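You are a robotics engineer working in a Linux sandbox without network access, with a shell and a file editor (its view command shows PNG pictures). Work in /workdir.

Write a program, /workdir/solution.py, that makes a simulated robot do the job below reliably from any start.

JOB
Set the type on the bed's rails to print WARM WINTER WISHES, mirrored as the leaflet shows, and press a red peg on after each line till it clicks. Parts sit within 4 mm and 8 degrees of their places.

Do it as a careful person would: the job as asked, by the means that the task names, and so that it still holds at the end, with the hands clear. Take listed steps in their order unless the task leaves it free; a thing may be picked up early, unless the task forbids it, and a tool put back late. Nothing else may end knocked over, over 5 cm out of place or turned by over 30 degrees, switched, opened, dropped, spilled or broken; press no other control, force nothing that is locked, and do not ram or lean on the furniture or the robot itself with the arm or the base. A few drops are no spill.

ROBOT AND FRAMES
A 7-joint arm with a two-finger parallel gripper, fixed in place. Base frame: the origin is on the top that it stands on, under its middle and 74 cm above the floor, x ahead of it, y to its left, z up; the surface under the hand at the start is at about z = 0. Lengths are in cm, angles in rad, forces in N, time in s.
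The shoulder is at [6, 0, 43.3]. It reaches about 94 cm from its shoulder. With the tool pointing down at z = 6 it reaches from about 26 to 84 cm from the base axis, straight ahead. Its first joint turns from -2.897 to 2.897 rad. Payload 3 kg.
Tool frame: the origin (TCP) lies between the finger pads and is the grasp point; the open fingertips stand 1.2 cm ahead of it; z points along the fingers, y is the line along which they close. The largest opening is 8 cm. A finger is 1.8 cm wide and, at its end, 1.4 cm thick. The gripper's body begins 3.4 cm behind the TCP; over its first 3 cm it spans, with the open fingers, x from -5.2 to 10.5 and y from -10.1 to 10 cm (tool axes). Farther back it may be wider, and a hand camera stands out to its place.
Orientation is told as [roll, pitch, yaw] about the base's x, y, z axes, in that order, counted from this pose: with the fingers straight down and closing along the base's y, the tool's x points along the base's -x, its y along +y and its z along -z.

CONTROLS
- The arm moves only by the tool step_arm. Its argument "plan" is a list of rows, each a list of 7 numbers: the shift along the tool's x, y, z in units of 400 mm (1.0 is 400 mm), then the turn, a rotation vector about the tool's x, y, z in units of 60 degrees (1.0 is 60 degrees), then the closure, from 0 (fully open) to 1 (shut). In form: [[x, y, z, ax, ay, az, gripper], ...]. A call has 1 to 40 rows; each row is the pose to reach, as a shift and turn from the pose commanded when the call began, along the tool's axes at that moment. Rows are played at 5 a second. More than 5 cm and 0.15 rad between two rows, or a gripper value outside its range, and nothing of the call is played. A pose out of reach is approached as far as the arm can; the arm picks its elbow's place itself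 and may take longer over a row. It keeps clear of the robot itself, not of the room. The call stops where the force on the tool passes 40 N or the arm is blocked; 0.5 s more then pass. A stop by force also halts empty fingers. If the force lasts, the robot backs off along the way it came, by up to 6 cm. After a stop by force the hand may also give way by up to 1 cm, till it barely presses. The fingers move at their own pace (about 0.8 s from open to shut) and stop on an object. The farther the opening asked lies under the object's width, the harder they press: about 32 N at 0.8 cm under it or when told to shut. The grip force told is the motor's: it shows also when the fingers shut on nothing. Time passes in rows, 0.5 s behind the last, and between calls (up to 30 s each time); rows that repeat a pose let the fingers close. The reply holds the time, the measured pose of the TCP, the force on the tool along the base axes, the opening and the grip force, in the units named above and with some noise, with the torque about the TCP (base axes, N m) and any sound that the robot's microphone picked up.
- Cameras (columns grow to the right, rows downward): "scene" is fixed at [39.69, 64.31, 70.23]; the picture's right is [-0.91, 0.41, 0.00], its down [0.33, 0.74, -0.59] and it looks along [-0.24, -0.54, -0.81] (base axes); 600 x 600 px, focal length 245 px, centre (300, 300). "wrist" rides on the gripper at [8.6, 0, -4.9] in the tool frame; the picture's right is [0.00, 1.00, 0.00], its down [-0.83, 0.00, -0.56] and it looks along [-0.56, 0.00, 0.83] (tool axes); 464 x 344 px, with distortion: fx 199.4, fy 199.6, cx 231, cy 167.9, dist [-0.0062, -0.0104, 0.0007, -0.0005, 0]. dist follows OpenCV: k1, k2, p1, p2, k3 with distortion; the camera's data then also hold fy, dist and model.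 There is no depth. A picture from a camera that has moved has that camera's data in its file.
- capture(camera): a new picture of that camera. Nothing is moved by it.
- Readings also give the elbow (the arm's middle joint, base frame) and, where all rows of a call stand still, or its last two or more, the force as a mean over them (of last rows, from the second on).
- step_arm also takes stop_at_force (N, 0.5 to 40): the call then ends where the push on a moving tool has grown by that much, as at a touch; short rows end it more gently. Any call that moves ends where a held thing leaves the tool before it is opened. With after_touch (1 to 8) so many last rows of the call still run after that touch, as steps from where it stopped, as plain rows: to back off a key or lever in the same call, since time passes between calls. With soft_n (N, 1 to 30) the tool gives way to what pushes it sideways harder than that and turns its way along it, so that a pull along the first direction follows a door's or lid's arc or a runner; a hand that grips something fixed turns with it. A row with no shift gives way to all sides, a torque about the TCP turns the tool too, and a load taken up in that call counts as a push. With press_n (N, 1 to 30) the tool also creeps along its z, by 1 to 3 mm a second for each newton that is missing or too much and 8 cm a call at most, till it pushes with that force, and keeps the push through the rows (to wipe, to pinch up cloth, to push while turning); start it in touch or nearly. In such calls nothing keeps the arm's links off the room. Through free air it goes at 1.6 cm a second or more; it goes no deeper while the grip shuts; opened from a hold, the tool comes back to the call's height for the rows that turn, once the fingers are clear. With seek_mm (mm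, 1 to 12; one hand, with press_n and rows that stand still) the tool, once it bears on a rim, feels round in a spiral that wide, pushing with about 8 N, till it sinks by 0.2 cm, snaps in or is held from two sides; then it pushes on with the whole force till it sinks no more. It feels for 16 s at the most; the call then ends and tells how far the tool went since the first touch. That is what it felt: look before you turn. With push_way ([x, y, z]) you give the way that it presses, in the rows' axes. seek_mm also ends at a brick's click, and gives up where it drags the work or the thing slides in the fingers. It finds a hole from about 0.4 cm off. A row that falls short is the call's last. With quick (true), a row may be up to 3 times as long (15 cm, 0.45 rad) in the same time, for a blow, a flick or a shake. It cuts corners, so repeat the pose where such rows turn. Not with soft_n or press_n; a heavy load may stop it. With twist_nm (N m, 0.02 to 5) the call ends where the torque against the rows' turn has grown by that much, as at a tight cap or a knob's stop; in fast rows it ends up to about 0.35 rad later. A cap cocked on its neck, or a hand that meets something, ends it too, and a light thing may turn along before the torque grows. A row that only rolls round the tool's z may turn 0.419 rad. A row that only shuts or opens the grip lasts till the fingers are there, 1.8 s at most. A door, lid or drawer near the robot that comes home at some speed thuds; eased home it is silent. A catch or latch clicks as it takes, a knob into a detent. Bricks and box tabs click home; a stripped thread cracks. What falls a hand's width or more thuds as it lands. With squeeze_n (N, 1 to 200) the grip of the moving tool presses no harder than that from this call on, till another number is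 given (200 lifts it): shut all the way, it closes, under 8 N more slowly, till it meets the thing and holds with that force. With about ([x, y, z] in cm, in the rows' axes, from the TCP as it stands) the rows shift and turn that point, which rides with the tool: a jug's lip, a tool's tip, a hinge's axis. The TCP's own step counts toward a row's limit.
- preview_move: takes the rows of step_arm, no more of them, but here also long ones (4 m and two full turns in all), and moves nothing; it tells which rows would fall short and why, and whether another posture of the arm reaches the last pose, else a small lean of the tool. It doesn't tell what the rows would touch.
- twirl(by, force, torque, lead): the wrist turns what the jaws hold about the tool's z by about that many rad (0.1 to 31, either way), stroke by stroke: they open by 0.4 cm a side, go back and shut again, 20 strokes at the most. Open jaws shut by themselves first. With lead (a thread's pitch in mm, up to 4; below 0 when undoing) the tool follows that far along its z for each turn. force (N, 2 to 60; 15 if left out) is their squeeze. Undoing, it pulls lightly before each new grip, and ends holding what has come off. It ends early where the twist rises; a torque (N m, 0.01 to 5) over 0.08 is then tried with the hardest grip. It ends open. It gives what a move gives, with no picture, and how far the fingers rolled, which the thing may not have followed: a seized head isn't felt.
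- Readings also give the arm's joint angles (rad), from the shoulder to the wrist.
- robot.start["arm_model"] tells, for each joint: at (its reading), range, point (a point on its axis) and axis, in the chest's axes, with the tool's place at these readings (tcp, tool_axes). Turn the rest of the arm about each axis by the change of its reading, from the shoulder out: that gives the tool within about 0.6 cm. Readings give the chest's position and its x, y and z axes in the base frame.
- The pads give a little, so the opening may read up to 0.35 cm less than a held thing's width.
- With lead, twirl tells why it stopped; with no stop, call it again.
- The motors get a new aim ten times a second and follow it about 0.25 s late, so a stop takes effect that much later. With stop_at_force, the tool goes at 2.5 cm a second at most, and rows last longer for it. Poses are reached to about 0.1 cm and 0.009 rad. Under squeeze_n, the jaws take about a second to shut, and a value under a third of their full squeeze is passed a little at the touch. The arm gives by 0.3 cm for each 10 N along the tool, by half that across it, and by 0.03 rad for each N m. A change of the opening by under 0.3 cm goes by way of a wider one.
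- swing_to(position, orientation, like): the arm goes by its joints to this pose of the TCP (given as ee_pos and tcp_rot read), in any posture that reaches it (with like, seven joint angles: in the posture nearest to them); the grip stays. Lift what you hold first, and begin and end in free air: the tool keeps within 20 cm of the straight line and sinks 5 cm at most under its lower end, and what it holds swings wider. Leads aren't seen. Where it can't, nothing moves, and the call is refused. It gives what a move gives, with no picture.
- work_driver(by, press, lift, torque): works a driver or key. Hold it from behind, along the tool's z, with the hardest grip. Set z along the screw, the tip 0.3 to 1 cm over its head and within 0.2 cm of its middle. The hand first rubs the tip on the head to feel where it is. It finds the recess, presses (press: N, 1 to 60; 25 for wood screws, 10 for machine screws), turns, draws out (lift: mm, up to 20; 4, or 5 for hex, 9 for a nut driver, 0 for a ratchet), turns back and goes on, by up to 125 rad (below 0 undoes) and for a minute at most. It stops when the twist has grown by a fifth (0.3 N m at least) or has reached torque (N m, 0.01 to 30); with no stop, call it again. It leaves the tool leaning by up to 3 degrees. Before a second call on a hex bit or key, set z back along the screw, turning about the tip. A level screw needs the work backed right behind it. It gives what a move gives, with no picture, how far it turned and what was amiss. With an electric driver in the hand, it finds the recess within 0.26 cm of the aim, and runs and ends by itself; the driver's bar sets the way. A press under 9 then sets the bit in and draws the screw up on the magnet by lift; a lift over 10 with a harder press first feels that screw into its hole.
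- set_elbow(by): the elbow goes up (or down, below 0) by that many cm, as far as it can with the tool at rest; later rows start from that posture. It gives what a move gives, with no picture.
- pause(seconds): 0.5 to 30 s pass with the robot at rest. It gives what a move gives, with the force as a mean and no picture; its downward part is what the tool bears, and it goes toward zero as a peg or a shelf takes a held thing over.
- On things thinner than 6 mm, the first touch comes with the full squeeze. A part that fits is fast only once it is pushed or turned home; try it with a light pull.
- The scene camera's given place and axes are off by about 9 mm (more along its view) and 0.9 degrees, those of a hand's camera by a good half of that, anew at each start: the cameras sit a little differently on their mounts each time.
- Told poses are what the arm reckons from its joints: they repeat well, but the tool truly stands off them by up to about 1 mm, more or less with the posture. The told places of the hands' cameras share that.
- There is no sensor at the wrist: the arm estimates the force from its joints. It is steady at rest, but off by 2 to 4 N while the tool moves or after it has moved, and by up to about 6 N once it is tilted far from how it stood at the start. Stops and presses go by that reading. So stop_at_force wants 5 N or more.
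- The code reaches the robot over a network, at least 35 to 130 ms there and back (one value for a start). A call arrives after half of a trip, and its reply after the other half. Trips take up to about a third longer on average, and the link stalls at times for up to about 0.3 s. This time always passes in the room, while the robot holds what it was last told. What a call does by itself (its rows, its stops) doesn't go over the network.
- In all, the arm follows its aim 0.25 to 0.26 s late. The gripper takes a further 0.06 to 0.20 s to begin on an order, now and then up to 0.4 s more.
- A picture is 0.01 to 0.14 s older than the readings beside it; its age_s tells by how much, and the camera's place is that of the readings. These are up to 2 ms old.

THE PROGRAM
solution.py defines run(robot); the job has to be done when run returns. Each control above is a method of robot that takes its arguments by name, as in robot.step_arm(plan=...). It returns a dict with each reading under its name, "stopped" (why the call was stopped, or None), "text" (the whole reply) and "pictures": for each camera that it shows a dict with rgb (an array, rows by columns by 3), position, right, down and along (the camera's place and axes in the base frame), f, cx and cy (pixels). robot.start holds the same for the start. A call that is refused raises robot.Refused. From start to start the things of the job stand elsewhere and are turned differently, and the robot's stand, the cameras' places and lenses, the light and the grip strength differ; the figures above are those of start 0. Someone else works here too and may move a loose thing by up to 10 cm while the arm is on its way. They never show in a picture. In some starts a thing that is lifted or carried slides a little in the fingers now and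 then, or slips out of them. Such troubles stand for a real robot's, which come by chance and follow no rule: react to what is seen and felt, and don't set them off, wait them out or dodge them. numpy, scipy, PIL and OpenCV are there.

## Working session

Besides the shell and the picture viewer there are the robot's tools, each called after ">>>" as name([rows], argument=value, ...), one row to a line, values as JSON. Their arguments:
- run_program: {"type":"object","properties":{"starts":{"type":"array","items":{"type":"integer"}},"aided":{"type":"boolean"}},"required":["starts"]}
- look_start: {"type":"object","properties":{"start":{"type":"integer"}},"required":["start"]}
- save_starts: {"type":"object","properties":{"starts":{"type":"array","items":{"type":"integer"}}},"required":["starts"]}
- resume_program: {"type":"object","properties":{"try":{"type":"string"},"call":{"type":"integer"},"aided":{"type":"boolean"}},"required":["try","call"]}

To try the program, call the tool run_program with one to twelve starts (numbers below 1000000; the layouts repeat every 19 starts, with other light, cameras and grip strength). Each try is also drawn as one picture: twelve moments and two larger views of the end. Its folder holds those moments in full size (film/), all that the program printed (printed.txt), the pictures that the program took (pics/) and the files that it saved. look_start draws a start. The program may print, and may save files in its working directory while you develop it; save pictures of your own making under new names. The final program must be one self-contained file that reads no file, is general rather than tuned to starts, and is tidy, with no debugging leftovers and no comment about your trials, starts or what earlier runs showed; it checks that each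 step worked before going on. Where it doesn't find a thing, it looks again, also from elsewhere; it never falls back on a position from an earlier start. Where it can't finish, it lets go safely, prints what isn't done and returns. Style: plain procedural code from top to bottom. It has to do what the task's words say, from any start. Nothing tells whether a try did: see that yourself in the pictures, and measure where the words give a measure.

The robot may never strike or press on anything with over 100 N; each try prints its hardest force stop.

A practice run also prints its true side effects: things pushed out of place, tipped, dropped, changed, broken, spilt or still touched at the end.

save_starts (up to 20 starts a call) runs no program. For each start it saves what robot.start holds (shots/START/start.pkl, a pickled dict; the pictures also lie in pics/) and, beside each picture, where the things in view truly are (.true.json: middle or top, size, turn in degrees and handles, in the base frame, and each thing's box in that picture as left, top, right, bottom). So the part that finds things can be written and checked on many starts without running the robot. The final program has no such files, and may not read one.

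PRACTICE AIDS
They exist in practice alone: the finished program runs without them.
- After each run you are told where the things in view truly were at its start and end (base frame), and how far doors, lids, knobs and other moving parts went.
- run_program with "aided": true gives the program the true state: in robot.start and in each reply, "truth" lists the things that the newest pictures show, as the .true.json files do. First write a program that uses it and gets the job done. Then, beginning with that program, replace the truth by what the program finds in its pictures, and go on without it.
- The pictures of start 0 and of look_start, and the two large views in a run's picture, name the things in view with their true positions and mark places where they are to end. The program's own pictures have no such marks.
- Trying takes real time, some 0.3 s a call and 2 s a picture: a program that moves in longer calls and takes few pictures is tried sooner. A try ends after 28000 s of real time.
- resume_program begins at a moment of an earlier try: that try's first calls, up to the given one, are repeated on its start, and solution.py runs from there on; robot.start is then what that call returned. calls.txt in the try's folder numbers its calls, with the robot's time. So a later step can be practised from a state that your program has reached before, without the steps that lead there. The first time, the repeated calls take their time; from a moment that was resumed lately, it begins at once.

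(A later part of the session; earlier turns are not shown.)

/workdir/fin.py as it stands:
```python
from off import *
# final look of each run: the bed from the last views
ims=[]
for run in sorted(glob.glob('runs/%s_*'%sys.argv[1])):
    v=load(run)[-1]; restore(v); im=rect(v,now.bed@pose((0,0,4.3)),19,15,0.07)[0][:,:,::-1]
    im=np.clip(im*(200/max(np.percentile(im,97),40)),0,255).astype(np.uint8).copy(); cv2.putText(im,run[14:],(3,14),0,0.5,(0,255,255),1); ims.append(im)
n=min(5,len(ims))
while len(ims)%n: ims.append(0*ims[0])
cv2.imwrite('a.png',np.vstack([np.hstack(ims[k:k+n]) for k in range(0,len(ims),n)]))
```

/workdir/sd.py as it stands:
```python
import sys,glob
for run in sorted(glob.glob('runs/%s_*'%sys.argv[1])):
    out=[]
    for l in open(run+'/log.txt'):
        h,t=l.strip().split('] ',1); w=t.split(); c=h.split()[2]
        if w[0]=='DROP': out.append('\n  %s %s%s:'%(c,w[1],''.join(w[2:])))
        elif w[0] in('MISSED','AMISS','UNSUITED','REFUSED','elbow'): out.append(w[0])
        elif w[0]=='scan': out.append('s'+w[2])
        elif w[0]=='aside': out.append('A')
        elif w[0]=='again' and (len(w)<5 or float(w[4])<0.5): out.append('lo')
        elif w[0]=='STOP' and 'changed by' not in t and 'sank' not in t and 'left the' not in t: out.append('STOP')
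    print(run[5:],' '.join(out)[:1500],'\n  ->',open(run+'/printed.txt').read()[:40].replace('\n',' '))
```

>>> run_program(starts=[109,205,234,218,280,214,207,200])

```text
start 109: the program ran to its end; ended at 825 s after 547 calls; force stops 0; side effects: none; picture: runs/033_start109/film.png
truly, at the start (base frame, cm): letter w block middle [33.2, 58.1, 2.1], turned 124.0 degrees; letter a block middle [16.6, 73.0, 1.2], turned 100.0 degrees; letter r block middle [22.1, 55.3, 2.1], turned 74.0 degrees; letter m block middle [45.5, 29.3, 1.2], turned 2.0 degrees; snowflake block middle [41.1, 12.1, 2.1], turned -132.0 degrees; letter w block middle [38.0, 32.6, 2.1], turned 2.0 degrees; letter i block middle [6.1, 32.4, 1.2], turned 134.0 degrees; letter n block middle [42.6, 46.0, 2.1], turned -44.0 degrees; letter t block middle [41.0, 56.9, 2.1], turned -106.0 degrees; letter e block middle [28.3, 6.3, 2.1], turned 41.0 degrees; letter r block middle [5.6, 39.2, 1.2], turned -178.0 degrees; letter w block middle [6.6, 25.4, 1.2], turned 158.0 degrees; letter i block middle [10.6, 36.4, 1.2], turned -173.0 degrees; letter s block middle [35.2, 7.4, 2.1], turned -175.0 degrees; letter h block middle [22.0, 11.5, 2.1], turned -122.0 degrees; letter e block middle [8.5, 44.8, 1.2], turned -51.0 degrees
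truly, at the end (base frame, cm): letter w block middle [29.2, 28.0, 3.2], turned -90.0 degrees; letter a block middle [29.3, 30.6, 3.2], turned -90.0 degrees; letter r block middle [29.3, 32.8, 3.2], turned -90.0 degrees; letter m block middle [29.3, 35.1, 3.2], turned -90.0 degrees; snowflake block middle [29.3, 37.8, 3.2], turned 90.0 degrees; letter w block middle [24.4, 27.9, 3.2], turned -90.0 degrees; letter i block middle [24.5, 30.0, 3.2], turned 90.0 degrees; letter n block middle [24.5, 31.7, 3.2], turned 90.0 degrees; letter t block middle [24.5, 33.9, 3.2], turned -90.0 degrees; letter e block middle [19.6, 36.0, 3.2], turned -90.0 degrees; letter r block middle [24.5, 38.1, 3.2], turned -90.0 degrees; letter w block middle [19.7, 28.0, 3.2], turned -90.0 degrees; letter i block middle [19.7, 30.1, 3.2], turned 90.0 degrees; letter s block middle [19.7, 31.9, 3.2], turned -90.0 degrees; letter h block middle [19.7, 34.1, 3.2], turned -90.0 degrees; letter e block middle [24.4, 36.1, 3.2], turned -90.0 degrees

start 205: the program ran to its end; ended at 759 s after 499 calls; force stops 0; side effects: none; picture: runs/033_start205/film.png
truly, at the start (base frame, cm): letter w block middle [72.7, -13.4, 1.6], turned -95.0 degrees; letter a block middle [79.9, -23.1, 1.2], turned -107.0 degrees; letter r block middle [71.6, -20.0, 2.1], turned -118.0 degrees; letter m block middle [14.0, -22.3, 2.1], turned 21.0 degrees; snowflake block middle [20.8, -28.1, 2.1], turned -141.0 degrees; letter w block middle [5.0, -14.4, 1.2], turned 40.0 degrees; letter i block middle [10.5, -39.9, 2.1], turned 39.0 degrees; letter n block middle [65.7, -41.9, 2.1], turned -45.0 degrees; letter t block middle [66.3, -16.8, 2.1], turned -170.0 degrees; letter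 e block middle [38.5, -13.4, 1.2], turned -78.0 degrees; letter r block middle [80.5, -17.9, 1.2], turned -11.0 degrees; letter w block middle [45.8, -43.7, 1.8], turned 10.0 degrees; letter i block middle [81.2, -38.1, 1.2], turned 30.0 degrees; letter s block middle [5.7, -35.8, 1.2], turned 169.0 degrees; letter h block middle [46.1, -6.6, 1.2], turned 67.0 degrees; letter e block middle [65.4, -36.1, 2.1], turned -5.0 degrees
truly, at the end (base frame, cm): letter w block middle [38.1, -29.3, 3.2], turned -180.0 degrees; letter a block middle [40.8, -29.3, 3.2], turned -180.0 degrees; letter r block middle [42.9, -29.3, 3.2], turned -180.0 degrees; letter m block middle [45.2, -29.3, 3.2], turned -180.0 degrees; snowflake block middle [47.7, -29.3, 3.2], turned -180.0 degrees; letter w block middle [38.0, -19.6, 3.2], turned -180.0 degrees; letter i block middle [40.1, -24.5, 3.2], turned 0.0 degrees; letter n block middle [41.8, -24.5, 3.2], turned -180.0 degrees; letter t block middle [44.0, -24.5, 3.2], turned -180.0 degrees; letter e block middle [46.0, -19.6, 3.2], turned -180.0 degrees; letter r block middle [48.1, -24.5, 3.2], turned -180.0 degrees; letter w block middle [37.9, -24.5, 3.2], turned -180.0 degrees; letter i block middle [40.2, -19.6, 3.2], turned -180.0 degrees; letter s block middle [41.9, -19.6, 3.2], turned -180.0 degrees; letter h block middle [44.0, -19.6, 3.2], turned -180.0 degrees; letter e block middle [46.1, -24.5, 3.2], turned -180.0 degrees
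The fingers missed a part; looking at it again.

start 234: the program ran to its end; ended at 1056 s after 661 calls; force stops 0; side effects: none; picture: runs/033_start234/film.png
truly, at the start (base frame, cm): letter w block middle [21.8, 72.1, 1.2], turned -43.0 degrees; letter a block middle [45.8, 49.0, 1.1], turned -125.0 degrees; letter r block middle [24.1, 60.4, 2.1], turned -44.0 degrees; letter m block middle [39.4, -6.4, 1.8], turned 30.0 degrees; snowflake block middle [25.8, 12.0, 2.1], turned -85.0 degrees; letter w block middle [35.1, 41.0, 2.1], turned -178.0 degrees; letter i block middle [34.0, -5.3, 2.1], turned 85.0 degrees; letter n block middle [34.7, 58.8, 2.1], turned -37.0 degrees; letter t block middle [35.7, 35.5, 2.1], turned 39.0 degrees; letter e block middle [40.1, 16.7, 2.1], turned 63.0 degrees; letter r block middle [11.0, 39.1, 1.2], turned -138.0 degrees; letter w block middle [42.0, 10.8, 2.1], turned -51.0 degrees; letter i block middle [25.4, 65.9, 1.2], turned 95.0 degrees; letter s block middle [40.0, 2.3, 2.1], turned 104.0 degrees; letter h block middle [21.3, 7.1, 2.1], turned 79.0 degrees; letter e block middle [39.1, 22.8, 2.1], turned -178.0 degrees
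truly, at the end (base frame, cm): letter w block middle [29.3, 23.1, 3.2], turned -90.0 degrees; letter a block middle [29.3, 25.7, 3.2], turned -90.0 degrees; letter r block middle [24.5, 33.3, 3.2], turned -91.0 degrees; letter m block middle [29.3, 30.1, 3.2], turned -90.0 degrees; snowflake block middle [29.3, 32.9, 3.2], turned 90.0 degrees; letter w block middle [24.5, 22.9, 3.2], turned -90.0 degrees; letter i block middle [19.7, 25.2, 3.2], turned 90.0 degrees; letter n block middle [24.5, 26.8, 3.2], turned 90.0 degrees; letter t block middle [24.5, 29.0, 3.2], turned -90.0 degrees; letter e block middle [19.7, 30.9, 3.2], turned -90.0 degrees; letter r block middle [29.3, 27.9, 3.2], turned -90.0 degrees; letter w block middle [19.7, 23.0, 3.2], turned -90.0 degrees; letter i block middle [24.5, 25.1, 3.2], turned 90.0 degrees; letter s block middle [19.6, 26.9, 3.2], turned -90.0 degrees; letter h block middle [19.7, 29.0, 3.2], turned -90.0 degrees; letter e block middle [24.5, 31.1, 3.2], turned -90.0 degrees
The fingers missed a part; looking at it again.
The fingers missed a part; looking at it again.
The fingers missed a part; looking at it again.

start 218: the program ran to its end; ended at 653 s after 450 calls; force stops 0; side effects: none; picture: runs/033_start218/film.png
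truly, at the start (base frame, cm): letter w block middle [50.2, 44.8, 1.2], turned 15.0 degrees; letter a block middle [70.5, 15.8, 2.1], turned -61.0 degrees; letter r block middle [66.9, 26.6, 2.1], turned -15.0 degrees; letter m block middle [21.5, -13.9, 2.1], turned 40.0 degrees; snowflake block middle [63.9, 8.3, 2.1], turned -139.0 degrees; letter w block middle [39.8, -19.5, 2.1], turned -84.0 degrees; letter i block middle [31.2, -8.7, 2.1], turned 154.0 degrees; letter n block middle [64.7, 43.5, 1.2], turned -96.0 degrees; letter t block middle [61.5, 39.2, 2.1], turned -135.0 degrees; letter e block middle [24.3, -18.8, 1.8], turned 114.0 degrees; letter r block middle [74.3, 22.8, 2.1], turned 34.0 degrees; letter w block middle [47.4, -10.2, 2.1], turned 4.0 degrees; letter i block middle [71.6, 27.5, 2.1], turned 39.0 degrees; letter s block middle [49.0, -2.9, 2.1], turned 157.0 degrees; letter h block middle [39.5, -10.8, 2.1], turned 105.0 degrees; letter e block middle [65.3, 32.8, 2.1], turned -93.0 degrees
truly, at the end (base frame, cm): letter w block middle [40.6, 5.9, 3.2], turned -135.0 degrees; letter a block middle [45.9, 4.5, 3.2], turned -135.0 degrees; letter r block middle [47.5, 6.0, 3.2], turned -135.0 degrees; letter m block middle [49.0, 7.6, 3.2], turned -135.0 degrees; snowflake block middle [50.9, 9.4, 3.2], turned -135.0 degrees; letter w block middle [37.2, 9.4, 3.2], turned -135.0 degrees; letter i block middle [38.7, 10.9, 3.2], turned -135.0 degrees; letter n block middle [43.3, 8.6, 3.2], turned -135.0 degrees; letter t block middle [44.8, 10.2, 3.2], turned -134.0 degrees; letter e block middle [42.8, 15.0, 3.2], turned -135.0 degrees; letter r block middle [47.8, 13.1, 3.2], turned -135.0 degrees; letter w block middle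 [44.0, 2.6, 3.2], turned -135.0 degrees; letter i block middle [42.1, 7.4, 3.2], turned 45.0 degrees; letter s block middle [40.0, 12.2, 3.2], turned -135.0 degrees; letter h block middle [41.4, 13.6, 3.2], turned -135.0 degrees; letter e block middle [46.4, 11.7, 3.2], turned -135.0 degrees

start 280: the program ran to its end; ended at 845 s after 559 calls; force stops 0; side effects: none; picture: runs/033_start280/film.png
truly, at the start (base frame, cm): letter w block middle [33.2, 58.1, 2.1], turned 124.0 degrees; letter a block middle [16.6, 73.0, 1.2], turned 100.0 degrees; letter r block middle [22.1, 55.3, 2.1], turned 74.0 degrees; letter m block middle [45.5, 29.3, 1.2], turned 1.0 degrees; snowflake block middle [41.1, 12.1, 2.1], turned -133.0 degrees; letter w block middle [38.0, 32.6, 2.1], turned 2.0 degrees; letter i block middle [6.1, 32.4, 1.2], turned 134.0 degrees; letter n block middle [42.6, 46.0, 2.1], turned -44.0 degrees; letter t block middle [41.0, 56.9, 2.1], turned -106.0 degrees; letter e block middle [28.3, 6.3, 2.1], turned 41.0 degrees; letter r block middle [5.7, 39.2, 1.2], turned -178.0 degrees; letter w block middle [6.6, 25.4, 1.2], turned 158.0 degrees; letter i block middle [10.6, 36.4, 1.2], turned -173.0 degrees; letter s block middle [35.2, 7.4, 2.1], turned -175.0 degrees; letter h block middle [22.0, 11.5, 2.1], turned -122.0 degrees; letter e block middle [8.5, 44.8, 1.2], turned -51.0 degrees
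truly, at the end (base frame, cm): letter w block middle [29.3, 28.0, 3.2], turned -90.0 degrees; letter a block middle [29.3, 30.6, 3.2], turned -90.0 degrees; letter r block middle [29.4, 32.8, 3.2], turned -90.0 degrees; letter m block middle [29.4, 35.0, 3.2], turned -90.0 degrees; snowflake block middle [29.4, 37.8, 3.2], turned 90.0 degrees; letter w block middle [24.5, 27.8, 3.2], turned -90.0 degrees; letter i block middle [24.5, 30.0, 3.2], turned 90.0 degrees; letter n block middle [24.5, 31.8, 3.2], turned 90.0 degrees; letter t block middle [24.6, 34.0, 3.2], turned -90.0 degrees; letter e block middle [19.8, 35.9, 3.2], turned -90.0 degrees; letter r block middle [24.6, 38.2, 3.2], turned -90.0 degrees; letter w block middle [19.7, 27.9, 3.2], turned -90.0 degrees; letter i block middle [19.7, 30.1, 3.2], turned 90.0 degrees; letter s block middle [19.7, 31.8, 3.2], turned -90.0 degrees; letter h block middle [19.7, 33.9, 3.2], turned -90.0 degrees; letter e block middle [24.6, 36.1, 3.2], turned -90.0 degrees

start 214: the program ran to its end; ended at 975 s after 621 calls; force stops 0; side effects: none; picture: runs/033_start214/film.png
truly, at the start (base frame, cm): letter w block middle [66.5, 14.8, 2.1], turned 130.0 degrees; letter a block middle [45.2, 28.7, 1.1], turned 130.0 degrees; letter r block middle [35.1, 19.7, 1.2], turned -39.0 degrees; letter m block middle [32.0, -12.4, 2.1], turned 161.0 degrees; snowflake block middle [29.9, -36.3, 1.2], turned -38.0 degrees; letter w block middle [15.6, -18.1, 1.7], turned 120.0 degrees; letter i block middle [17.9, -22.5, 0.7], turned 35.0 degrees; letter n block middle [62.2, 23.3, 2.1], turned 26.0 degrees; letter t block middle [28.6, 23.4, 1.2], turned -80.0 degrees; letter e block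 middle [29.9, -17.6, 2.1], turned -29.0 degrees; letter r block middle [63.1, 7.0, 2.1], turned 4.0 degrees; letter w block middle [28.6, -26.0, 2.1], turned -83.0 degrees; letter i block middle [59.9, 40.4, 1.2], turned -112.0 degrees; letter s block middle [21.1, -15.7, 2.1], turned -26.0 degrees; letter h block middle [45.1, -3.8, 2.1], turned -56.0 degrees; letter e block middle [54.9, -5.2, 2.1], turned -79.0 degrees
truly, at the end (base frame, cm): letter w block middle [37.1, 2.4, 3.2], turned -135.0 degrees; letter a block middle [42.5, 1.0, 3.2], turned -135.0 degrees; letter r block middle [44.0, 2.6, 3.2], turned -135.0 degrees; letter m block middle [45.5, 4.2, 3.2], turned -135.0 degrees; snowflake block middle [47.4, 5.9, 3.2], turned 45.0 degrees; letter w block middle [33.7, 5.9, 3.2], turned -135.0 degrees; letter i block middle [35.3, 7.4, 3.2], turned -135.0 degrees; letter n block middle [39.9, 5.2, 3.2], turned 45.0 degrees; letter t block middle [41.5, 6.8, 3.2], turned -135.0 degrees; letter e block middle [43.0, 8.3, 3.2], turned -135.0 degrees; letter r block middle [44.5, 9.8, 3.2], turned -135.0 degrees; letter w block middle [40.6, -0.8, 3.2], turned -135.0 degrees; letter i block middle [38.7, 4.0, 3.2], turned -135.0 degrees; letter s block middle [40.9, 13.1, 3.2], turned -135.0 degrees; letter h block middle [38.1, 10.2, 3.2], turned -135.0 degrees; letter e block middle [39.4, 11.6, 3.2], turned -135.0 degrees
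A part slipped out of the fingers; looking for it.
A part slipped out of the fingers; looking for it.
The fingers missed a part; looking at it again.
A part slipped out of the fingers; looking for it.

start 207: the program ran to its end; ended at 865 s after 587 calls; force stops 0; side effects: none; picture: runs/033_start207/film.png
truly, at the start (base frame, cm): letter w block middle [50.7, 35.0, 1.2], turned 148.0 degrees; letter a block middle [52.5, 40.7, 1.2], turned 39.0 degrees; letter r block middle [67.8, 26.2, 1.2], turned -20.0 degrees; letter m block middle [30.6, -22.1, 2.1], turned -157.0 degrees; snowflake block middle [26.4, -28.9, 2.1], turned -18.0 degrees; letter w block middle [32.8, -27.0, 2.1], turned -60.0 degrees; letter i block middle [40.2, -16.1, 2.1], turned -32.0 degrees; letter n block middle [59.1, 17.7, 2.1], turned -153.0 degrees; letter t block middle [40.1, 32.6, 1.2], turned -91.0 degrees; letter e block middle [32.1, -33.0, 1.0], turned -38.0 degrees; letter r block middle [64.1, 11.9, 2.1], turned -148.0 degrees; letter w block middle [33.8, 15.3, 1.6], turned 74.0 degrees; letter i block middle [45.9, 24.0, 2.1], turned 30.0 degrees; letter s block middle [46.9, -15.1, 1.8], turned -102.0 degrees; letter h block middle [49.1, -3.3, 2.1], turned -124.0 degrees; letter e block middle [52.1, -7.3, 2.1], turned -59.0 degrees
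truly, at the end (base frame, cm): letter w block middle [33.5, -1.1, 3.2], turned -135.0 degrees; letter a block middle [38.9, -2.6, 3.2], turned -135.0 degrees; letter r block middle [40.7, 6.0, 3.2], turned -135.0 degrees; letter m block middle [42.0, 0.5, 3.2], turned -135.0 degrees; snowflake block middle [43.8, 2.3, 3.2], turned -134.0 degrees; letter w block middle [37.0, -4.5, 3.2], turned -135.0 degrees; letter i block middle [31.7, 3.8, 3.2], turned -135.0 degrees; letter n block middle [36.2, 1.5, 3.2], turned -135.0 degrees; letter t block middle [37.8, 3.1, 3.2], turned -135.0 degrees; letter e block middle [35.8, 7.9, 3.2], turned -135.0 degrees; letter r block middle [40.4, -1.1, 3.2], turned -135.0 degrees; letter w block middle [30.2, 2.3, 3.2], turned -135.0 degrees; letter i block middle [35.0, 0.3, 3.2], turned 45.0 degrees; letter s block middle [37.2, 9.4, 3.2], turned -135.0 degrees; letter h block middle [34.4, 6.5, 3.2], turned -135.0 degrees; letter e block middle [39.3, 4.6, 3.2], turned -135.0 degrees

start 200: the program ran to its end; ended at 963 s after 621 calls; force stops 0; side effects: none; picture: runs/033_start200/film.png
truly, at the start (base frame, cm): letter w block middle [40.7, 37.7, 1.2], turned 98.0 degrees; letter a block middle [63.9, 35.1, 2.1], turned 52.0 degrees; letter r block middle [58.5, 38.7, 2.1], turned 78.0 degrees; letter m block middle [43.3, -6.6, 2.1], turned 138.0 degrees; snowflake block middle [46.1, -2.5, 2.1], turned 172.0 degrees; letter w block middle [25.8, 0.5, 2.1], turned -53.0 degrees; letter i block middle [27.4, -15.5, 1.7], turned 154.0 degrees; letter n block middle [54.2, 33.5, 2.1], turned -73.0 degrees; letter t block middle [67.8, 24.7, 2.1], turned -31.0 degrees; letter e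 block middle [36.3, 0.8, 2.1], turned 79.0 degrees; letter r block middle [59.6, 48.7, 1.1], turned 134.0 degrees; letter w block middle [64.1, 11.1, 2.1], turned -149.0 degrees; letter i block middle [75.8, 31.3, 2.1], turned -8.0 degrees; letter s block middle [57.7, 1.3, 1.1], turned -57.0 degrees; letter h block middle [24.7, -7.0, 2.1], turned -88.0 degrees; letter e block middle [77.1, 24.8, 2.1], turned -91.0 degrees
truly, at the end (base frame, cm): letter w block middle [44.2, 9.7, 3.2], turned -135.0 degrees; letter a block middle [46.0, 11.6, 3.2], turned -135.0 degrees; letter r block middle [47.6, 13.1, 3.2], turned -135.0 degrees; letter m block middle [49.2, 14.7, 3.2], turned -135.0 degrees; snowflake block middle [51.0, 16.6, 3.2], turned -135.0 degrees; letter w block middle [40.7, 13.0, 3.2], turned -135.0 degrees; letter i block middle [38.8, 18.0, 3.2], turned -135.0 degrees; letter n block middle [43.4, 15.7, 3.2], turned -135.0 degrees; letter t block middle [44.9, 17.3, 3.2], turned -135.0 degrees; letter e block middle [46.4, 18.8, 3.2], turned -135.0 degrees; letter r block middle [47.9, 20.3, 3.2], turned -135.0 degrees; letter w block middle [37.3, 16.5, 3.2], turned -135.0 degrees; letter i block middle [42.2, 14.5, 3.2], turned -135.0 degrees; letter s block middle [44.4, 23.6, 3.2], turned -136.0 degrees; letter h block middle [41.6, 20.7, 3.2], turned -135.0 degrees; letter e block middle [42.9, 22.2, 3.2], turned -136.0 degrees
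A part slipped out of the fingers; looking for it.
A part slipped out of the fingers; looking for it.
```

```bash
cd /workdir && ls && grep -B6 MISSED runs/033_start{205,234,214}/log.txt | cut -c1-220
```

```text
a.png
b.png
base.py
big.txt
build.sh
c.png
c6.pkl
cal.pkl
dbg.py
ed.py
elb.pkl
exp1.py
exp2.py
exp3.py
exp4.py
exp5.py
exp6.py
exp7.py
exp8.py
exp9.py
fin.py
final.py
geo.py
glyphs.pkl
held.pkl
lib.py
lib_reg.npy
libold.py
libold_reg.npy
mk8.sh
mont.py
off.py
old
pegs.pkl
pics
runs
sa.py
sd.py
shots
sl.py
sm.py
solution.py
src
start0
t1.py
t10.py
t11.py
t12.py
t13.py
t14.py
t15.py
t16.py
t17.py
t18.py
t19.py
t2.py
t20.py
t21.py
t22.py
t23.py
t24.py
t25.py
t26.py
t27.py
t28.py
t29.py
t3.py
t30.py
t31.py
t32.py
t33.py
t34.py
t35.py
t36.py
t37.py
t38.py
t39.py
t4.py
t40.py
t41.py
t42.py
t43.py
t44.py
t45.py
t46.py
t47.py
t48.py
t49.py
t5.py
t50.py
t51.py
t6.py
t7.py
t8.py
t9.py
v1.py
v2.py
v3.py
v4.py
runs/033_start205/log.txt-[272 190 c133 v35] slid [0.04, 0.05, 0.01] [-0.2, -0.2, 0.1]
runs/033_start205/log.txt-[276 193 c136 v36] placed * 1.02 0.95 [0.12, 0.04, -0.0] [-0.01, -0.11, -0.49] 0.0
runs/033_start205/log.txt-[276 193 c136 v36] CHECK ('fill', (1, 0), 'W')
runs/033_start205/log.txt-[277 193 c136 v36] travel 0 -0.05 46
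runs/033_start205/log.txt-[281 198 c138 v37] again W W 3.02 0.98 0.95 [-0.09, 0.04, 0.0] tilt 0.05
runs/033_start205/log.txt-[282 198 c138 v37] travel 2 0.0 16
runs/033_start205/log.txt:[285 201 c140 v37] MISSED W
--
runs/033_start234/log.txt-[95 57 c40 v20] scan *?EEHIIMNRRSSTWWWooo 20 []
runs/033_start234/log.txt-[95 57 c40 v20] CHECK ('fill', (0, 0), 'W')
runs/033_start234/log.txt-[95 57 c40 v20] travel 0 1.8 36
runs/033_start234/log.txt-[98 60 c42 v21] again W W 3.02 0.93 0.95 [0.15, -0.03, 0.01] tilt 0.12
runs/033_start234/log.txt-[98 60 c42 v21] travel 0 0.55 15
runs/033_start234/log.txt-[101 61 c44 v21] STOP step_arm stopped in row 6: the force on the tool changed by as much as was aske | HEARD None
runs/033_start234/log.txt:[101 63 c44 v21] MISSED W
--
runs/033_start234/log.txt-[456 312 c201 v54] placed * 0.85 0.98 [-0.03, 0.04, -0.0] [-0.03, 0.11, -0.2] 0.0
runs/033_start234/log.txt-[456 312 c201 v54] CHECK ('fill', (1, 0), 'W')
runs/033_start234/log.txt-[456 312 c201 v54] travel 0 1.36 106
runs/033_start234/log.txt-[464 321 c205 v55] again W W 3.02 0.88 0.94 [-0.21, 0.03, -0.0] tilt 0.17
runs/033_start234/log.txt-[464 321 c205 v55] travel 0 0.5 7
runs/033_start234/log.txt-[467 323 c207 v55] STOP step_arm stopped in row 6: the force on the tool changed by as much as was aske | HEARD None
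runs/033_start234/log.txt:[467 325 c207 v55] MISSED W
runs/033_start234/log.txt-[468 327 c208 v55] CHECK ('fill', (1, 0), 'W')
runs/033_start234/log.txt-[468 327 c208 v55] travel 0 1.8 7
runs/033_start234/log.txt-[470 328 c210 v56] again W W 3.02 0.82 0.93 [-0.02, -0.05, 0.0] tilt 0.16
runs/033_start234/log.txt-[470 328 c210 v56] travel 0 0.48 7
runs/033_start234/log.txt-[473 329 c212 v56] STOP step_arm stopped in row 6: the force on the tool changed by as much as was aske | HEARD None
runs/033_start234/log.txt:[473 331 c212 v56] MISSED W
--
runs/033_start214/log.txt-[892 595 c390 v81] scan ?EHSooo 20 [[1.0, 5.0]]
runs/033_start214/log.txt-[892 595 c390 v81] CHECK ('fill', (2, 2), 'S')
runs/033_start214/log.txt-[893 595 c390 v81] travel 0 1.8 31
runs/033_start214/log.txt-[896 599 c392 v82] again S S 2.18 1.03 0.97 [-0.04, -0.03, 0.0] tilt 0.33
runs/033_start214/log.txt-[896 599 c392 v82] travel 0 0.59 4
runs/033_start214/log.txt-[900 600 c394 v82] STOP step_arm stopped in row 6: the force on the tool changed by as much as was aske | HEARD None
runs/033_start214/log.txt:[900 602 c394 v82] MISSED S
```

```bash
cd /workdir && export OMP_NUM_THREADS=1 OPENBLAS_NUM_THREADS=1 && python3 sd.py 033 | cut -c1-200 | tail -40; python3 fin.py 033; wc -l src/*
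```

```text
033_start109 s20 A A A A A elbow A 
  -> 
033_start200 s20 s20 A A A lo s20 A A s20 elbow elbow elbow elbow A A A 
  -> A part slipped out of the fingers; looki
033_start205 s20 A MISSED A A A 
  -> The fingers missed a part; looking at it
033_start207 s19 UNSUITED A s20 lo s20 A A lo s20 lo s20 lo s20 A A A 
  -> 
033_start214 s20 A s20 A A s20 MISSED A A A s20 
  -> A part slipped out of the fingers; looki
033_start218 s20 A A 
  -> 
033_start234 s20 lo s20 MISSED A A A MISSED MISSED A A A A s20 A 
  -> The fingers missed a part; looking at it
033_start280 s20 lo s20 A lo lo A A A A elbow A 
  -> 
    81 src/00_head.py
    82 src/10_geom.py
   155 src/20_arm.py
   185 src/30_move.py
   100 src/40_cam.py
    88 src/50_edges.py
    85 src/55_bed.py
   570 src/60_parts.py
   187 src/70_grasp.py
   505 src/80_hand.py
    46 src/90_run.py
  2084 total
```

```bash
cd /workdir && cat src/70_grasp.py && sed -n 1,260p src/80_hand.py
```

```text
# ---------------------------------------------------------------- choosing grasps and places

def pinch_frames(part):
    """Tool axes that lie square to a part and point most nearly down, each with the part's width between the pads."""
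    frames = []
    for spin in np.radians(np.arange(0, 90, 15)) if part.kind == PEG else [0]:
        ways = (part.pose[:3, :3] @ turn(z=spin)).T
        for k, side in product(range(3), (-1, 1)):
            ahead = min((sign * ways[j] for j in range(3) if j != k for sign in (-1, 1)), key=lambda way: way[2])
            if abs(ways[k, 2]) < 0.62:
                frames.append((np.c_[np.cross(side * ways[k], ahead), side * ways[k], ahead], part.size[k]))
    return frames


def grasp_of(part, square, width, lean=0.0, skew=(0.0, 0.0), offset=(0, 0, 0)):
    """A grasp that leans about the closing line and lies askew to the part by the given angles."""
    twist = square @ turn(x=skew[0], z=skew[1]) @ square.T
    axes, middle = twist @ square @ turn(y=lean), part.pose[:3, 3]
    corners = (corners_of(part) - middle) @ axes
    back = np.clip(-corners[:, 2].min() - 0.25 - 0.6 * abs(np.sin(2 * lean)), 0.3, 1.2)
    tool = pose(middle + offset - back * axes[:, 2], axes)
    span = 2 * np.abs(corners[:, 1]).max()
    tips = carry(tool, finger_points(span + 0.6)[:18])
    way = rising_way(tool)
    tool = shifted(tool, way * max(0, (ground(tips) + 0.25 - tips[:, 2]).max()) / way[2])
    held = pose(middle, twist @ part.pose[:3, :3])
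    pads = local(held, carry(tool, grid(np.linspace(-0.8, 0.8, 5), [0], np.linspace(-0.5, 1.1, 5))))
    cover = np.mean((np.abs(pads) < part.size / 2).all(1))
    return SimpleNamespace(tool=tool, grip=np.linalg.inv(tool) @ held, width=width, span=span, cover=cover,
                           cost=0.6 * abs(lean) + 5 * np.hypot(*skew) + 3 * max(0, 0.5 - cover))


def hand_costs(tools, openings, but, lift=5.0):
    """The cost and the posture for working at each tool pose, coming from above; infinite where that can't be done."""
    tools, openings = np.array(tools), np.broadcast_to(np.round(openings, 1), len(tools))
    costs, postures = np.full(len(tools), np.inf), np.zeros((len(tools), 7))
    solids = big_solids() + small_solids(but)
    rises = np.array([rising_way(tool) for tool in tools])
    body, fingers = clearance(tools, HAND_POINTS, solids), np.zeros(len(tools))
    for opening in np.unique(openings):
        chosen = (openings == opening) & (body > 0.3)
        if chosen.any():
            sweep = tools[chosen].copy()
            fingers[chosen] = 3
            for _ in range(4):
                fingers[chosen] = np.minimum(fingers[chosen], clearance(sweep, finger_points(opening), solids))
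                sweep[:, :3, 3] += 0.7 * rises[chosen]
    free = np.flatnonzero(fingers > 0.1)
    if len(free):
        above = tools[free].copy()
        above[:, :3, 3] += lift * rises[free]
        high, reached_high = solve_joints(above)
        low, reached_low = solve_joints(tools[free], high)
        room = np.min([body[free], arm_clearance(low), arm_clearance(high), clearance(above, HAND_POINTS, solids)], 0)
        cost = (posture_strain(low) + posture_strain(high)) / 2 + shunning(above)
        cost += np.clip(1.3 - room, 0, 1) + 4 * np.clip(0.22 - fingers[free], 0, 1)
        costs[free], postures[free] = np.where(reached_high & reached_low & (room > 0.3), cost, np.inf), high
    return costs, postures


def best_grasp(part, grasps):
    """The cheapest of the grasps that the hand can make, with its opening and posture, or None."""
    grasps = [grasp for grasp in grasps if grasp.cover > 0.25 and grasp.tool[2, 2] < -0.45 and np.isfinite(grasp.cost)]
    neighbours = [solid_of(other) for other in now.parts if other is not part and apart(other.pose, part.pose)[0] < 4]
    grasps = [grasp for grasp in grasps if clearance([grasp.tool], finger_points(grasp.span), neighbours)[0] > 0.05]
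    best = None
    for slack, extra in ((1.4, 0.0), (0.7, 0.4), (0.42, 1.2)):
        if not grasps or best and best.total < extra + 0.5:
            break
        costs, postures = hand_costs([grasp.tool for grasp in grasps], [grasp.span + slack for grasp in grasps], part)
        costs += extra + np.array([grasp.cost for grasp in grasps]) + 0.25 * np.abs(postures - now.joints).max(1)
        k = costs.argmin()
        if np.isfinite(costs[k]) and (best is None or costs[k] < best.total):
            best = SimpleNamespace(**vars(grasps[k]), total=costs[k], opening=grasps[k].span + slack,
                                   posture=postures[k])
    return best


def direct_grasp(part, goal):
    """A grasp from straight over the part's face with which it can also be set at its goal."""
    grasps = []
    for square, width in pinch_frames(part):
        if square[:, 2] @ part.pose[:3, 2] > -0.9 or part.kind != PEG and abs(square[:, 1] @ part.pose[:3, 1]) < 0.9:
            continue
        for flip, lean in product((0, np.pi) if part.kind in SYMMETRIC + PEG else (0,), (0, -0.12, 0.12)):
            spin = np.arctan2(*(square[:, 1] @ part.pose[:3, :2])[::-1]) - np.pi / 2 if part.kind == PEG else 0
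            turned = new_part(part.kind, part.pose @ flat_pose(0, 0, flip + spin))
            aside = 0 if part.kind == PEG else max(0, 1.15 + abs(lean) - part.size[0] / 2)
            grasp = grasp_of(turned, square, width, lean, offset=-aside * turned.pose[:3, 0])
            grasp.cost += 4 * abs(lean)
            grasps.append(grasp)
    if grasps:
        tools = [goal @ pose(UP * 0.1) @ np.linalg.inv(grasp.grip) for grasp in grasps]
        costs, _ = hand_costs(tools, grasps[0].width, part, 3.0)
        for grasp, cost in zip(grasps, costs):
            grasp.cost += cost
    return best_grasp(part, grasps)


def landings(part, grip):
    """Ways to set a held part down over the origin, the cheapest first; it may be left to tip or sink the last bit.

    Each tells the tool's pose, the pose that the part comes to rest in and the quarter turns still due.
    """
    results = []
    corners = corners_of(copy_at(part, pose(axes=grip[:3, :3])))
    ways = [sign * grip[:3, k] for k in range(3) for sign in (-1, 1)]
    if part.kind == PEG:
        side = unit(np.cross(grip[:3, 2], (0, 1, 0)) if abs(grip[1, 2]) < 0.7 else -UP)
        ways = [grip[:3, 2], -grip[:3, 2], side, -side]
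    for way in ways:
        if way[2] < 0.3 and abs(way[1]) < 0.7:
            across = unit((0, 1, 0) - way * way[1])
            level = np.array([np.cross(across, way), across, way])
            base, _, height = (corners @ level.T).max(0)
            lean, due = np.arctan2(way[0], -way[2]), 1 - round(way @ grip[:3, 2])
            for tilt in np.arange(0, min(0.57, np.arctan2(base, height) - 0.18, abs(lean) + 0.01), 0.08):
                axes = turn(y=-np.sign(lean) * tilt) @ level
                tool = pose(-axes @ grip[:3, 3] - UP * (corners @ axes[2]).min(), axes)
                hand_gap, finger_gap = (carry(tool, points)[:, 2].min() for points in (HAND_POINTS, finger_points(4.0)))
                sink = max(0, 0.5 - hand_gap, 0.16 - finger_gap)
                if sink < 0.7 and axes[2, 2] < -0.55:
                    results.append(SimpleNamespace(
                        tool=shifted(tool, sink * UP), rest=pose(height * UP, level @ grip[:3, :3]), due=due,
                        cost=0.5 * abs(lean) + 2.5 * tilt + 5 * sink + 5 * due))
    return sorted(results, key=lambda landing: landing.cost)


def shifting_grasp(part):
    """A grasp, however awkward, that lets the part be set down elsewhere and as nearly face up as can be."""
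    skews = [skew for skew in product((0, -0.2, 0.2, -0.4, 0.4), repeat=2) if np.hypot(*skew) < 0.5]
    wide_skews = list(product((0, -0.1, 0.1, -0.2, 0.2), (-0.5, 0.5, -0.62, 0.62)))
    best = None
    for chosen, step, good_enough in ((skews[:1], 0.15, 3.5), (skews[1:], 0.15, np.inf), (wide_skews, 0.075, np.inf)):
        grasps = []
        for (square, width), lean in product(pinch_frames(part), np.arange(-1.2, 1.21, step)):
            if (square @ turn(y=lean))[2, 2] < -0.3:
                for landing, skew in product(landings(part, grasp_of(part, square, width, lean).grip)[:1], chosen):
                    grasp = grasp_of(part, square, width, lean, skew)
                    grasp.cost, grasp.due = grasp.cost + landing.cost, landing.due
                    grasps.append(grasp)
        best = min(filter(None, (best, best_grasp(part, grasps))), key=lambda grasp: grasp.total, default=None)
        if best and best.total < good_enough + 5 * (part.pose[2, 2] < -0.7):
            break
    return best


def free_places(part):
    """Level places in the open and in easy reach, the handiest first."""
    spots = carry(now.bed, grid(np.arange(-30, 31, 2.0), np.arange(-20, 13, 2.0), [0]))
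    around = ground(spots[:, None] + grid((-3, 0, 3), (-3, 0, 3), [0]))
    spots[:, 2] = around[:, 0]
    room = distance_to([solid_of(other) for other in now.parts if other is not part] + fixtures()[1:2], spots + UP)
    reach = np.linalg.norm(spots[:, :2] - now.joint_points[0, :2], axis=1)
    costs = 0.02 * np.linalg.norm(spots - part.pose[:3, 3], axis=1)
    costs += 0.1 * np.clip(np.abs(reach - 48) - 8, 0, 50) + np.clip(6 - room, 0, 9)
    order = [k for k in np.argsort(costs) if np.ptp(around[k]) == 0 and room[k] > 3]
    kept = []
    for k in order:
        if len(kept) < 6 and all(np.linalg.norm(spots[k] - spots[j]) > 5 for j in kept):
            kept.append(k)
    return spots[kept], costs[kept]


def best_landing(part, grip, opening):
    """The tool pose and posture for setting a held part down where it can be turned further if need be, or None."""
    choices = [(landing, flat_pose(*spot[:2], yaw, spot[2]), place_cost) for spot, place_cost in zip(*free_places(part))
               for landing in landings(part, grip)[:14] for yaw in np.radians(np.arange(0, 360, 30))]
    if not choices:
        return None
    tools = [place @ landing.tool for landing, place, _ in choices]
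    costs, postures = hand_costs(tools, opening, part)
    costs += [landing.cost + place_cost for landing, _, place_cost in choices]
    costs += 0.25 * np.abs(postures - now.joints).max(1)
    order = [k for k in np.argsort(costs) if np.isfinite(costs[k])]
    tested = []
    for k in order:
        landing, place, _ = choices[k]
        as_good = landing.due == choices[order[0]][0].due
        if as_good and len(tested) < 6 and all(apart(place, other)[1] > 0.6 for other in tested):
            tested.append(place)
            further = landing.due and shifting_grasp(copy_at(part, place @ landing.rest))
            if not landing.due or further and further.due < landing.due:
                return tools[k], postures[k]
    return (tools[order[0]], postures[order[0]]) if order else None


# ---------------------------------------------------------------- keeping track of the parts

def loose_parts():
    return [part for part in now.parts if part.slot is None and part is not now.held]


def forget(part):
    now.parts = [other for other in now.parts if other is not part]


def confirms(seen, part):
    """Whether a new fit can be trusted; it takes less where the part is found just where it was."""
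    return seen.worth > (0.38 if apart(seen.pose, part.pose)[0] < 0.4 else 0.5)


def glance_at(part):
    """Looks at a part from where the hand is; if it hasn't moved, the pictures from its examination count too."""
    view = snap()
    forget(part)
    seen = judged(copy_at(part, part.pose), [view])
    if seen.worth < 0.3 or apart(seen.pose, part.pose)[0] > 0.5:
        part.views = []
    return look_again(part, [view] + part.views)


def look_again(part, views):
    """Replaces what is known of a part by what the views show in its place; if they show none, looks all round."""
    forget(part)
    seen = identify(part.pose[:3, 3], views, [part], len(views) > 1 and not part.views)
    DBG('again', part.kind, *((seen.kind, seen.size[0], seen.worth, seen.read, seen.pose[:3, 3] - part.pose[:3, 3], 'tilt', np.degrees(np.arccos(np.clip(seen.pose[2, 2], -1, 1)))) if seen else ()))
    if seen is None or not confirms(seen, part):
        search_near(part.pose[:3, 3])
        return False
    if seen.kind == part.kind == PEG and not seen.read:
        seen.read = part.read
        if seen.pose[:3, 2] @ part.pose[:3, 2] < 0:
            seen.pose = seen.pose @ pose(axes=turn(x=np.pi))
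    vars(part).update(vars(seen), tries=part.tries, examined=part.examined, views=part.views)
    now.parts.append(part)
    return True


def examine(part):
    """Looks at a part from close by; at a lying peg also along its axis, so that its ends show."""
    spot, axis = part.pose[:3, 3], part.pose[:3, 2]
    views = views_around(spot, 15, 3)
    if part.kind == PEG and abs(axis[2]) < 0.7:
        for end in (-axis, axis):
            views += look_at(spot, 15, 0.85, np.arctan2(end[1], end[0]))
    part.examined, part.views = True, []
    look_again(part, views)
    part.views = views


def rescan(views, middle, reach, thorough=False):
    """Brings the list of loose parts near a point up to date; gives the places that stay unexplained."""
    covered = []
    for part in list(now.parts):
        near = [view for view in nearest_views(part.pose[:3, 3], views) if sees(view, corners_of(part), 32).all()]
        if near and np.all(np.abs(local(now.bed, part.pose[:3, 3]) - local(now.bed, middle))[:2] < reach):
            seen = judged(copy_at(part, part.pose), near)
            if part.slot and seen.worth < 0.6:
                covered.append(part.pose[:3, 3] + BLOCK_HEIGHT * UP)
            elif not confirms(seen, part):
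                forget(part)
    doubts = find_parts(views, middle, reach, covered, thorough)
    DBG('scan', ''.join(sorted(part.kind for part in loose_parts())), len(now.parts), [local(now.bed, d)[:2].round().tolist() for d in doubts])
    return doubts


def views_around(spot, distance, count=2):
    """Pictures of a spot from different sides."""
    views = look_at(spot, distance, 0.35)
    heading, step = yaw_of(now.tool) + np.pi, 1.3 * np.sign(now.joints[6] + 0.8)
    for k in range(1, count):
        views += look_at(spot, distance, 0.5, heading + k * step)
    return views


def inspect(spot):
    """Looks closely for whatever lies at a spot."""
    rescan(views_around(spot, 15, 3), spot, (4.5, 4.5), True)


def search_near(spot):
    """Looks for a part that is no longer where it was."""
    spot = np.r_[spot[:2], ground(spot) + 1.2]
    for doubt in rescan(views_around(spot, 24), spot, (15, 15))[:3]:
        if len(now.parts) < len(ALL_KINDS):
            inspect(doubt)


def tour(stations, swerve=0.0):
    views = []
    for x, y, distance, slant, heading in stations:
        views += look_at(carry(now.bed, (x, y, 1.5)), distance, slant, yaw_of(now.bed) + heading + swerve)
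    return views


def search_table(views):
    now.parts = [part for part in now.parts if part.slot]
    now.doubts = rescan(views, carry(now.bed, (0, -1, 0)), (52, 32))


# ---------------------------------------------------------------- taking and setting down

def sliding_axes():
    """The level way along the pads, the closing line and the way in which a held part would slide down."""
    closing, downward = now.tool[:3, 1], -rising_way(now.tool)
    return np.c_[np.cross(closing, downward), closing, downward]


def grip_terms(part):
    """Equations for a small motion that would set a held part square and centred between the pads."""
    closing, axes, ways = now.tool[:3, 1], part.pose[:3, :3], sliding_axes()
    nearest = axes[:, np.abs(closing @ axes).argmax()]
    nearest = nearest * np.sign(nearest @ closing)
    if part.kind == PEG and abs(closing @ axes[:, 2]) < 0.7:
        nearest = unit(closing - axes[:, 2] * (closing @ axes[:, 2]))
    expected = now.tool @ now.grip
    wanted = np.r_[(expected[:3, 3] - part.pose[:3, 3]) @ ways, np.cross(nearest, closing) @ ways]
    wanted[1] = closing @ (now.tool[:3, 3] - part.pose[:3, 3])
    wanted[4] = rotation_vector(expected[:3, :3] @ axes.T) @ closing
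    firm = np.array([5, 20, 2, 100, 30, 100])
    return np.kron(np.eye(2), ways.T) * firm[:, None], wanted * firm


def holding():
    """Whether the fingers still hold the part; if not, it is looked for."""
    if now.held and now.reply["gripper_width"] < 0.9:
        part, now.held = now.held, None
        print("A part slipped out of the fingers; looking for it.")
        DBG('LOST', part.kind, local(now.bed, now.tool[:3, 3]))
        forget(part)
        play([now.tool], 3.0)
        search_near(now.tool[:3, 3])
    return now.held is not None


def measure_grip(view):
    """The held part as a wrist picture shows it, where it may have slid and turned between the pads."""
    view.opening = 9.0
    part, middle, ways = now.held, now.held.pose[:3, 3], sliding_axes()
    frames = np.array([pose(middle, turn(*ways[:, 1] * angle) @ part.pose[:3, :3])
                       for angle in np.arange(-0.6, 0.61, 0.05)])
    shifts = grid(np.arange(-0.4, 0.41, 0.08), [0], np.arange(-0.5, 1.31, 0.05)) @ ways.T
    total, weight = edge_answers(view, part, frames, shifts)
    match = total - 0.25 * weight
    guesses = [copy_at(part, shifted(frames[k], shifts[match[:, k].argmax()])) for k in np.argsort(-match.max(0))[:10]]
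    guesses.append(copy_at(part, part.pose))
    for guess in guesses:
        fit_part(guess, [view], (3, 2, 1.5, 1.5), grip_terms)
        if part.kind == PEG:
            guess.pose = guess.pose @ flat_pose(0, 0, -yaw_of(np.linalg.inv(part.pose) @ guess.pose))
        distance, angle = apart(guess.pose, part.pose)
        guess.worth = guess.evidence - min(8, 10 * distance + 40 * angle)
    return max(guesses, key=lambda guess: guess.worth)


def check_grip():
    seen = measure_grip(snap())
    DBG('pre', change := np.linalg.inv(now.tool) @ seen.pose @ np.linalg.inv(now.grip)) if 0 else (change := np.linalg.inv(now.tool) @ seen.pose @ np.linalg.inv(now.grip))
    DBG('grip', now.held.kind, seen.score, (change @ now.grip)[:3, 3] - now.grip[:3, 3], np.degrees(rotation_vector(change[:3, :3])), now.reply['gripper_width'])
    now.held.pose, now.grip = seen.pose, np.linalg.inv(now.tool) @ seen.pose


def over_grasp(grasp, height):
    return shifted(grasp.tool, height * rising_way(grasp.tool))


def take(part, plan):
    """Looks closely at a part, grips it as the plan says and lifts it; tells whether the hand then holds it."""
    grasp = plan(part)
    for _ in range(3):
        if not (grasp and travel(over_grasp(grasp, 5), grasp.posture, grasp.opening) and glance_at(part)):
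            return False
        grasp = plan(part)
        if grasp and alike(now.tool, over_grasp(grasp, 5), 1.5, 0.3):
            break
    if not (grasp and travel(over_grasp(grasp, 3.2), grasp.posture, grasp.opening)):
        return False
    reached, part.views = creep(grasp.tool, 8), []
    if reached or apart(now.tool, grasp.tool)[0] < 0.7:
        play([grasp.tool if reached else now.tool], 0.0)
        DBG('shut', now.reply['gripper_width'], grasp.width, grasp.total, np.degrees(np.arccos(-now.tool[2, 2])), np.array(now.reply['force']))
        if grasp.width - 0.4 < now.reply["gripper_width"] < max(grasp.width + 0.3, grasp.span):
            now.held, now.grip = part, shifted(grasp.grip, local(now.tool, grasp.tool[:3, 3]) * [1, 0, 1])
            rise(4.0)
            return holding()
        play([now.tool], grasp.opening)
    print("The fingers missed a part; looking at it again.")
    DBG('MISSED', part.kind)
    now.shunned.append((over_grasp(grasp, 5), (2, 0.2)))
    rise(5.0)
    part.examined = False
    return False


def holding_at(place):
    """The tool pose that puts the held part at a pose."""
    return place @ np.linalg.inv(now.grip)


def let_go(opening):
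    part, now.held = now.held, None
    play([now.tool] * 2, opening)
    rise(5.0)
    return part


def set_aside():
    """Sets the held part down in the open, as nearly face up as the hand can."""
    opening = now.reply["gripper_width"] + 1.2
    check_grip()
    for _ in range(3):
        landing = best_landing(now.held, now.grip, opening)
        DBG('aside', *((local(now.bed, landing[0][:3, 3]), np.degrees(np.arccos(-landing[0][2, 2])), np.degrees(np.arccos(np.clip((landing[0] @ now.grip)[2, 2], -1, 1)))) if landing else ()))
        arrived = landing and travel(shifted(landing[0], 3 * UP), landing[1])
        if not holding():
            return
        planned = now.grip
        check_grip()
        if arrived and apart(planned, now.grip)[1] < 0.15:
            break
    part_gap, finger_gap, hand_gap = ((points[:, 2] - ground(points)).min() for points in (
        corners_of(now.held), carry(now.tool, finger_points(opening)), carry(now.tool, HAND_POINTS)))
    lowest = shifted(now.tool, -min(part_gap + 0.25, finger_gap, hand_gap - 0.2) * UP)
    if creep(shifted(lowest, 1.25 * UP), 8):
        creep(lowest, 6, 0.15)
    if holding():
        part = let_go(opening)
        part.examined = False
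        look_again(part, [snap()])


# ---------------------------------------------------------------- seating the parts

def kind_for(slot):
    row, column = slot
    return (LINES[row] + PEG)[column]


def slot_pose(slot, short=0.0):
    """Where a block or, after the last block of a line, the peg belongs; a block may be left short of it."""
    row, column = slot
    if kind_for(slot) == PEG:
        return now.bed @ pose((STUDS[row], RAILS[row], BED_TOP + PEG_HEIGHT / 2))
    widths = np.array([WIDTHS[letter] for letter in LINES[row]])
    widths += (RAIL_LENGTHS[row] - widths.sum()) / len(widths)
    along = STOP_FACE - widths[:column].sum() - widths[column] / 2 - short
    return now.bed @ pose((along, RAILS[row], BED_TOP + BLOCK_HEIGHT / 2))


def shortfall(slot):
    """How far short of its slot the robot's stand makes the hand leave a block; the next block pushes it home."""
    choices = grid(np.arange(0, 5, 0.25), (0, np.pi))
    tools = [slot_pose(slot, short) @ pose(0.9 * UP, turn(z=way) @ DOWN) for short, way in choices]
    return choices[np.argmax(clearance(tools, HAND_POINTS, big_solids()) > 0.4), 0]
```

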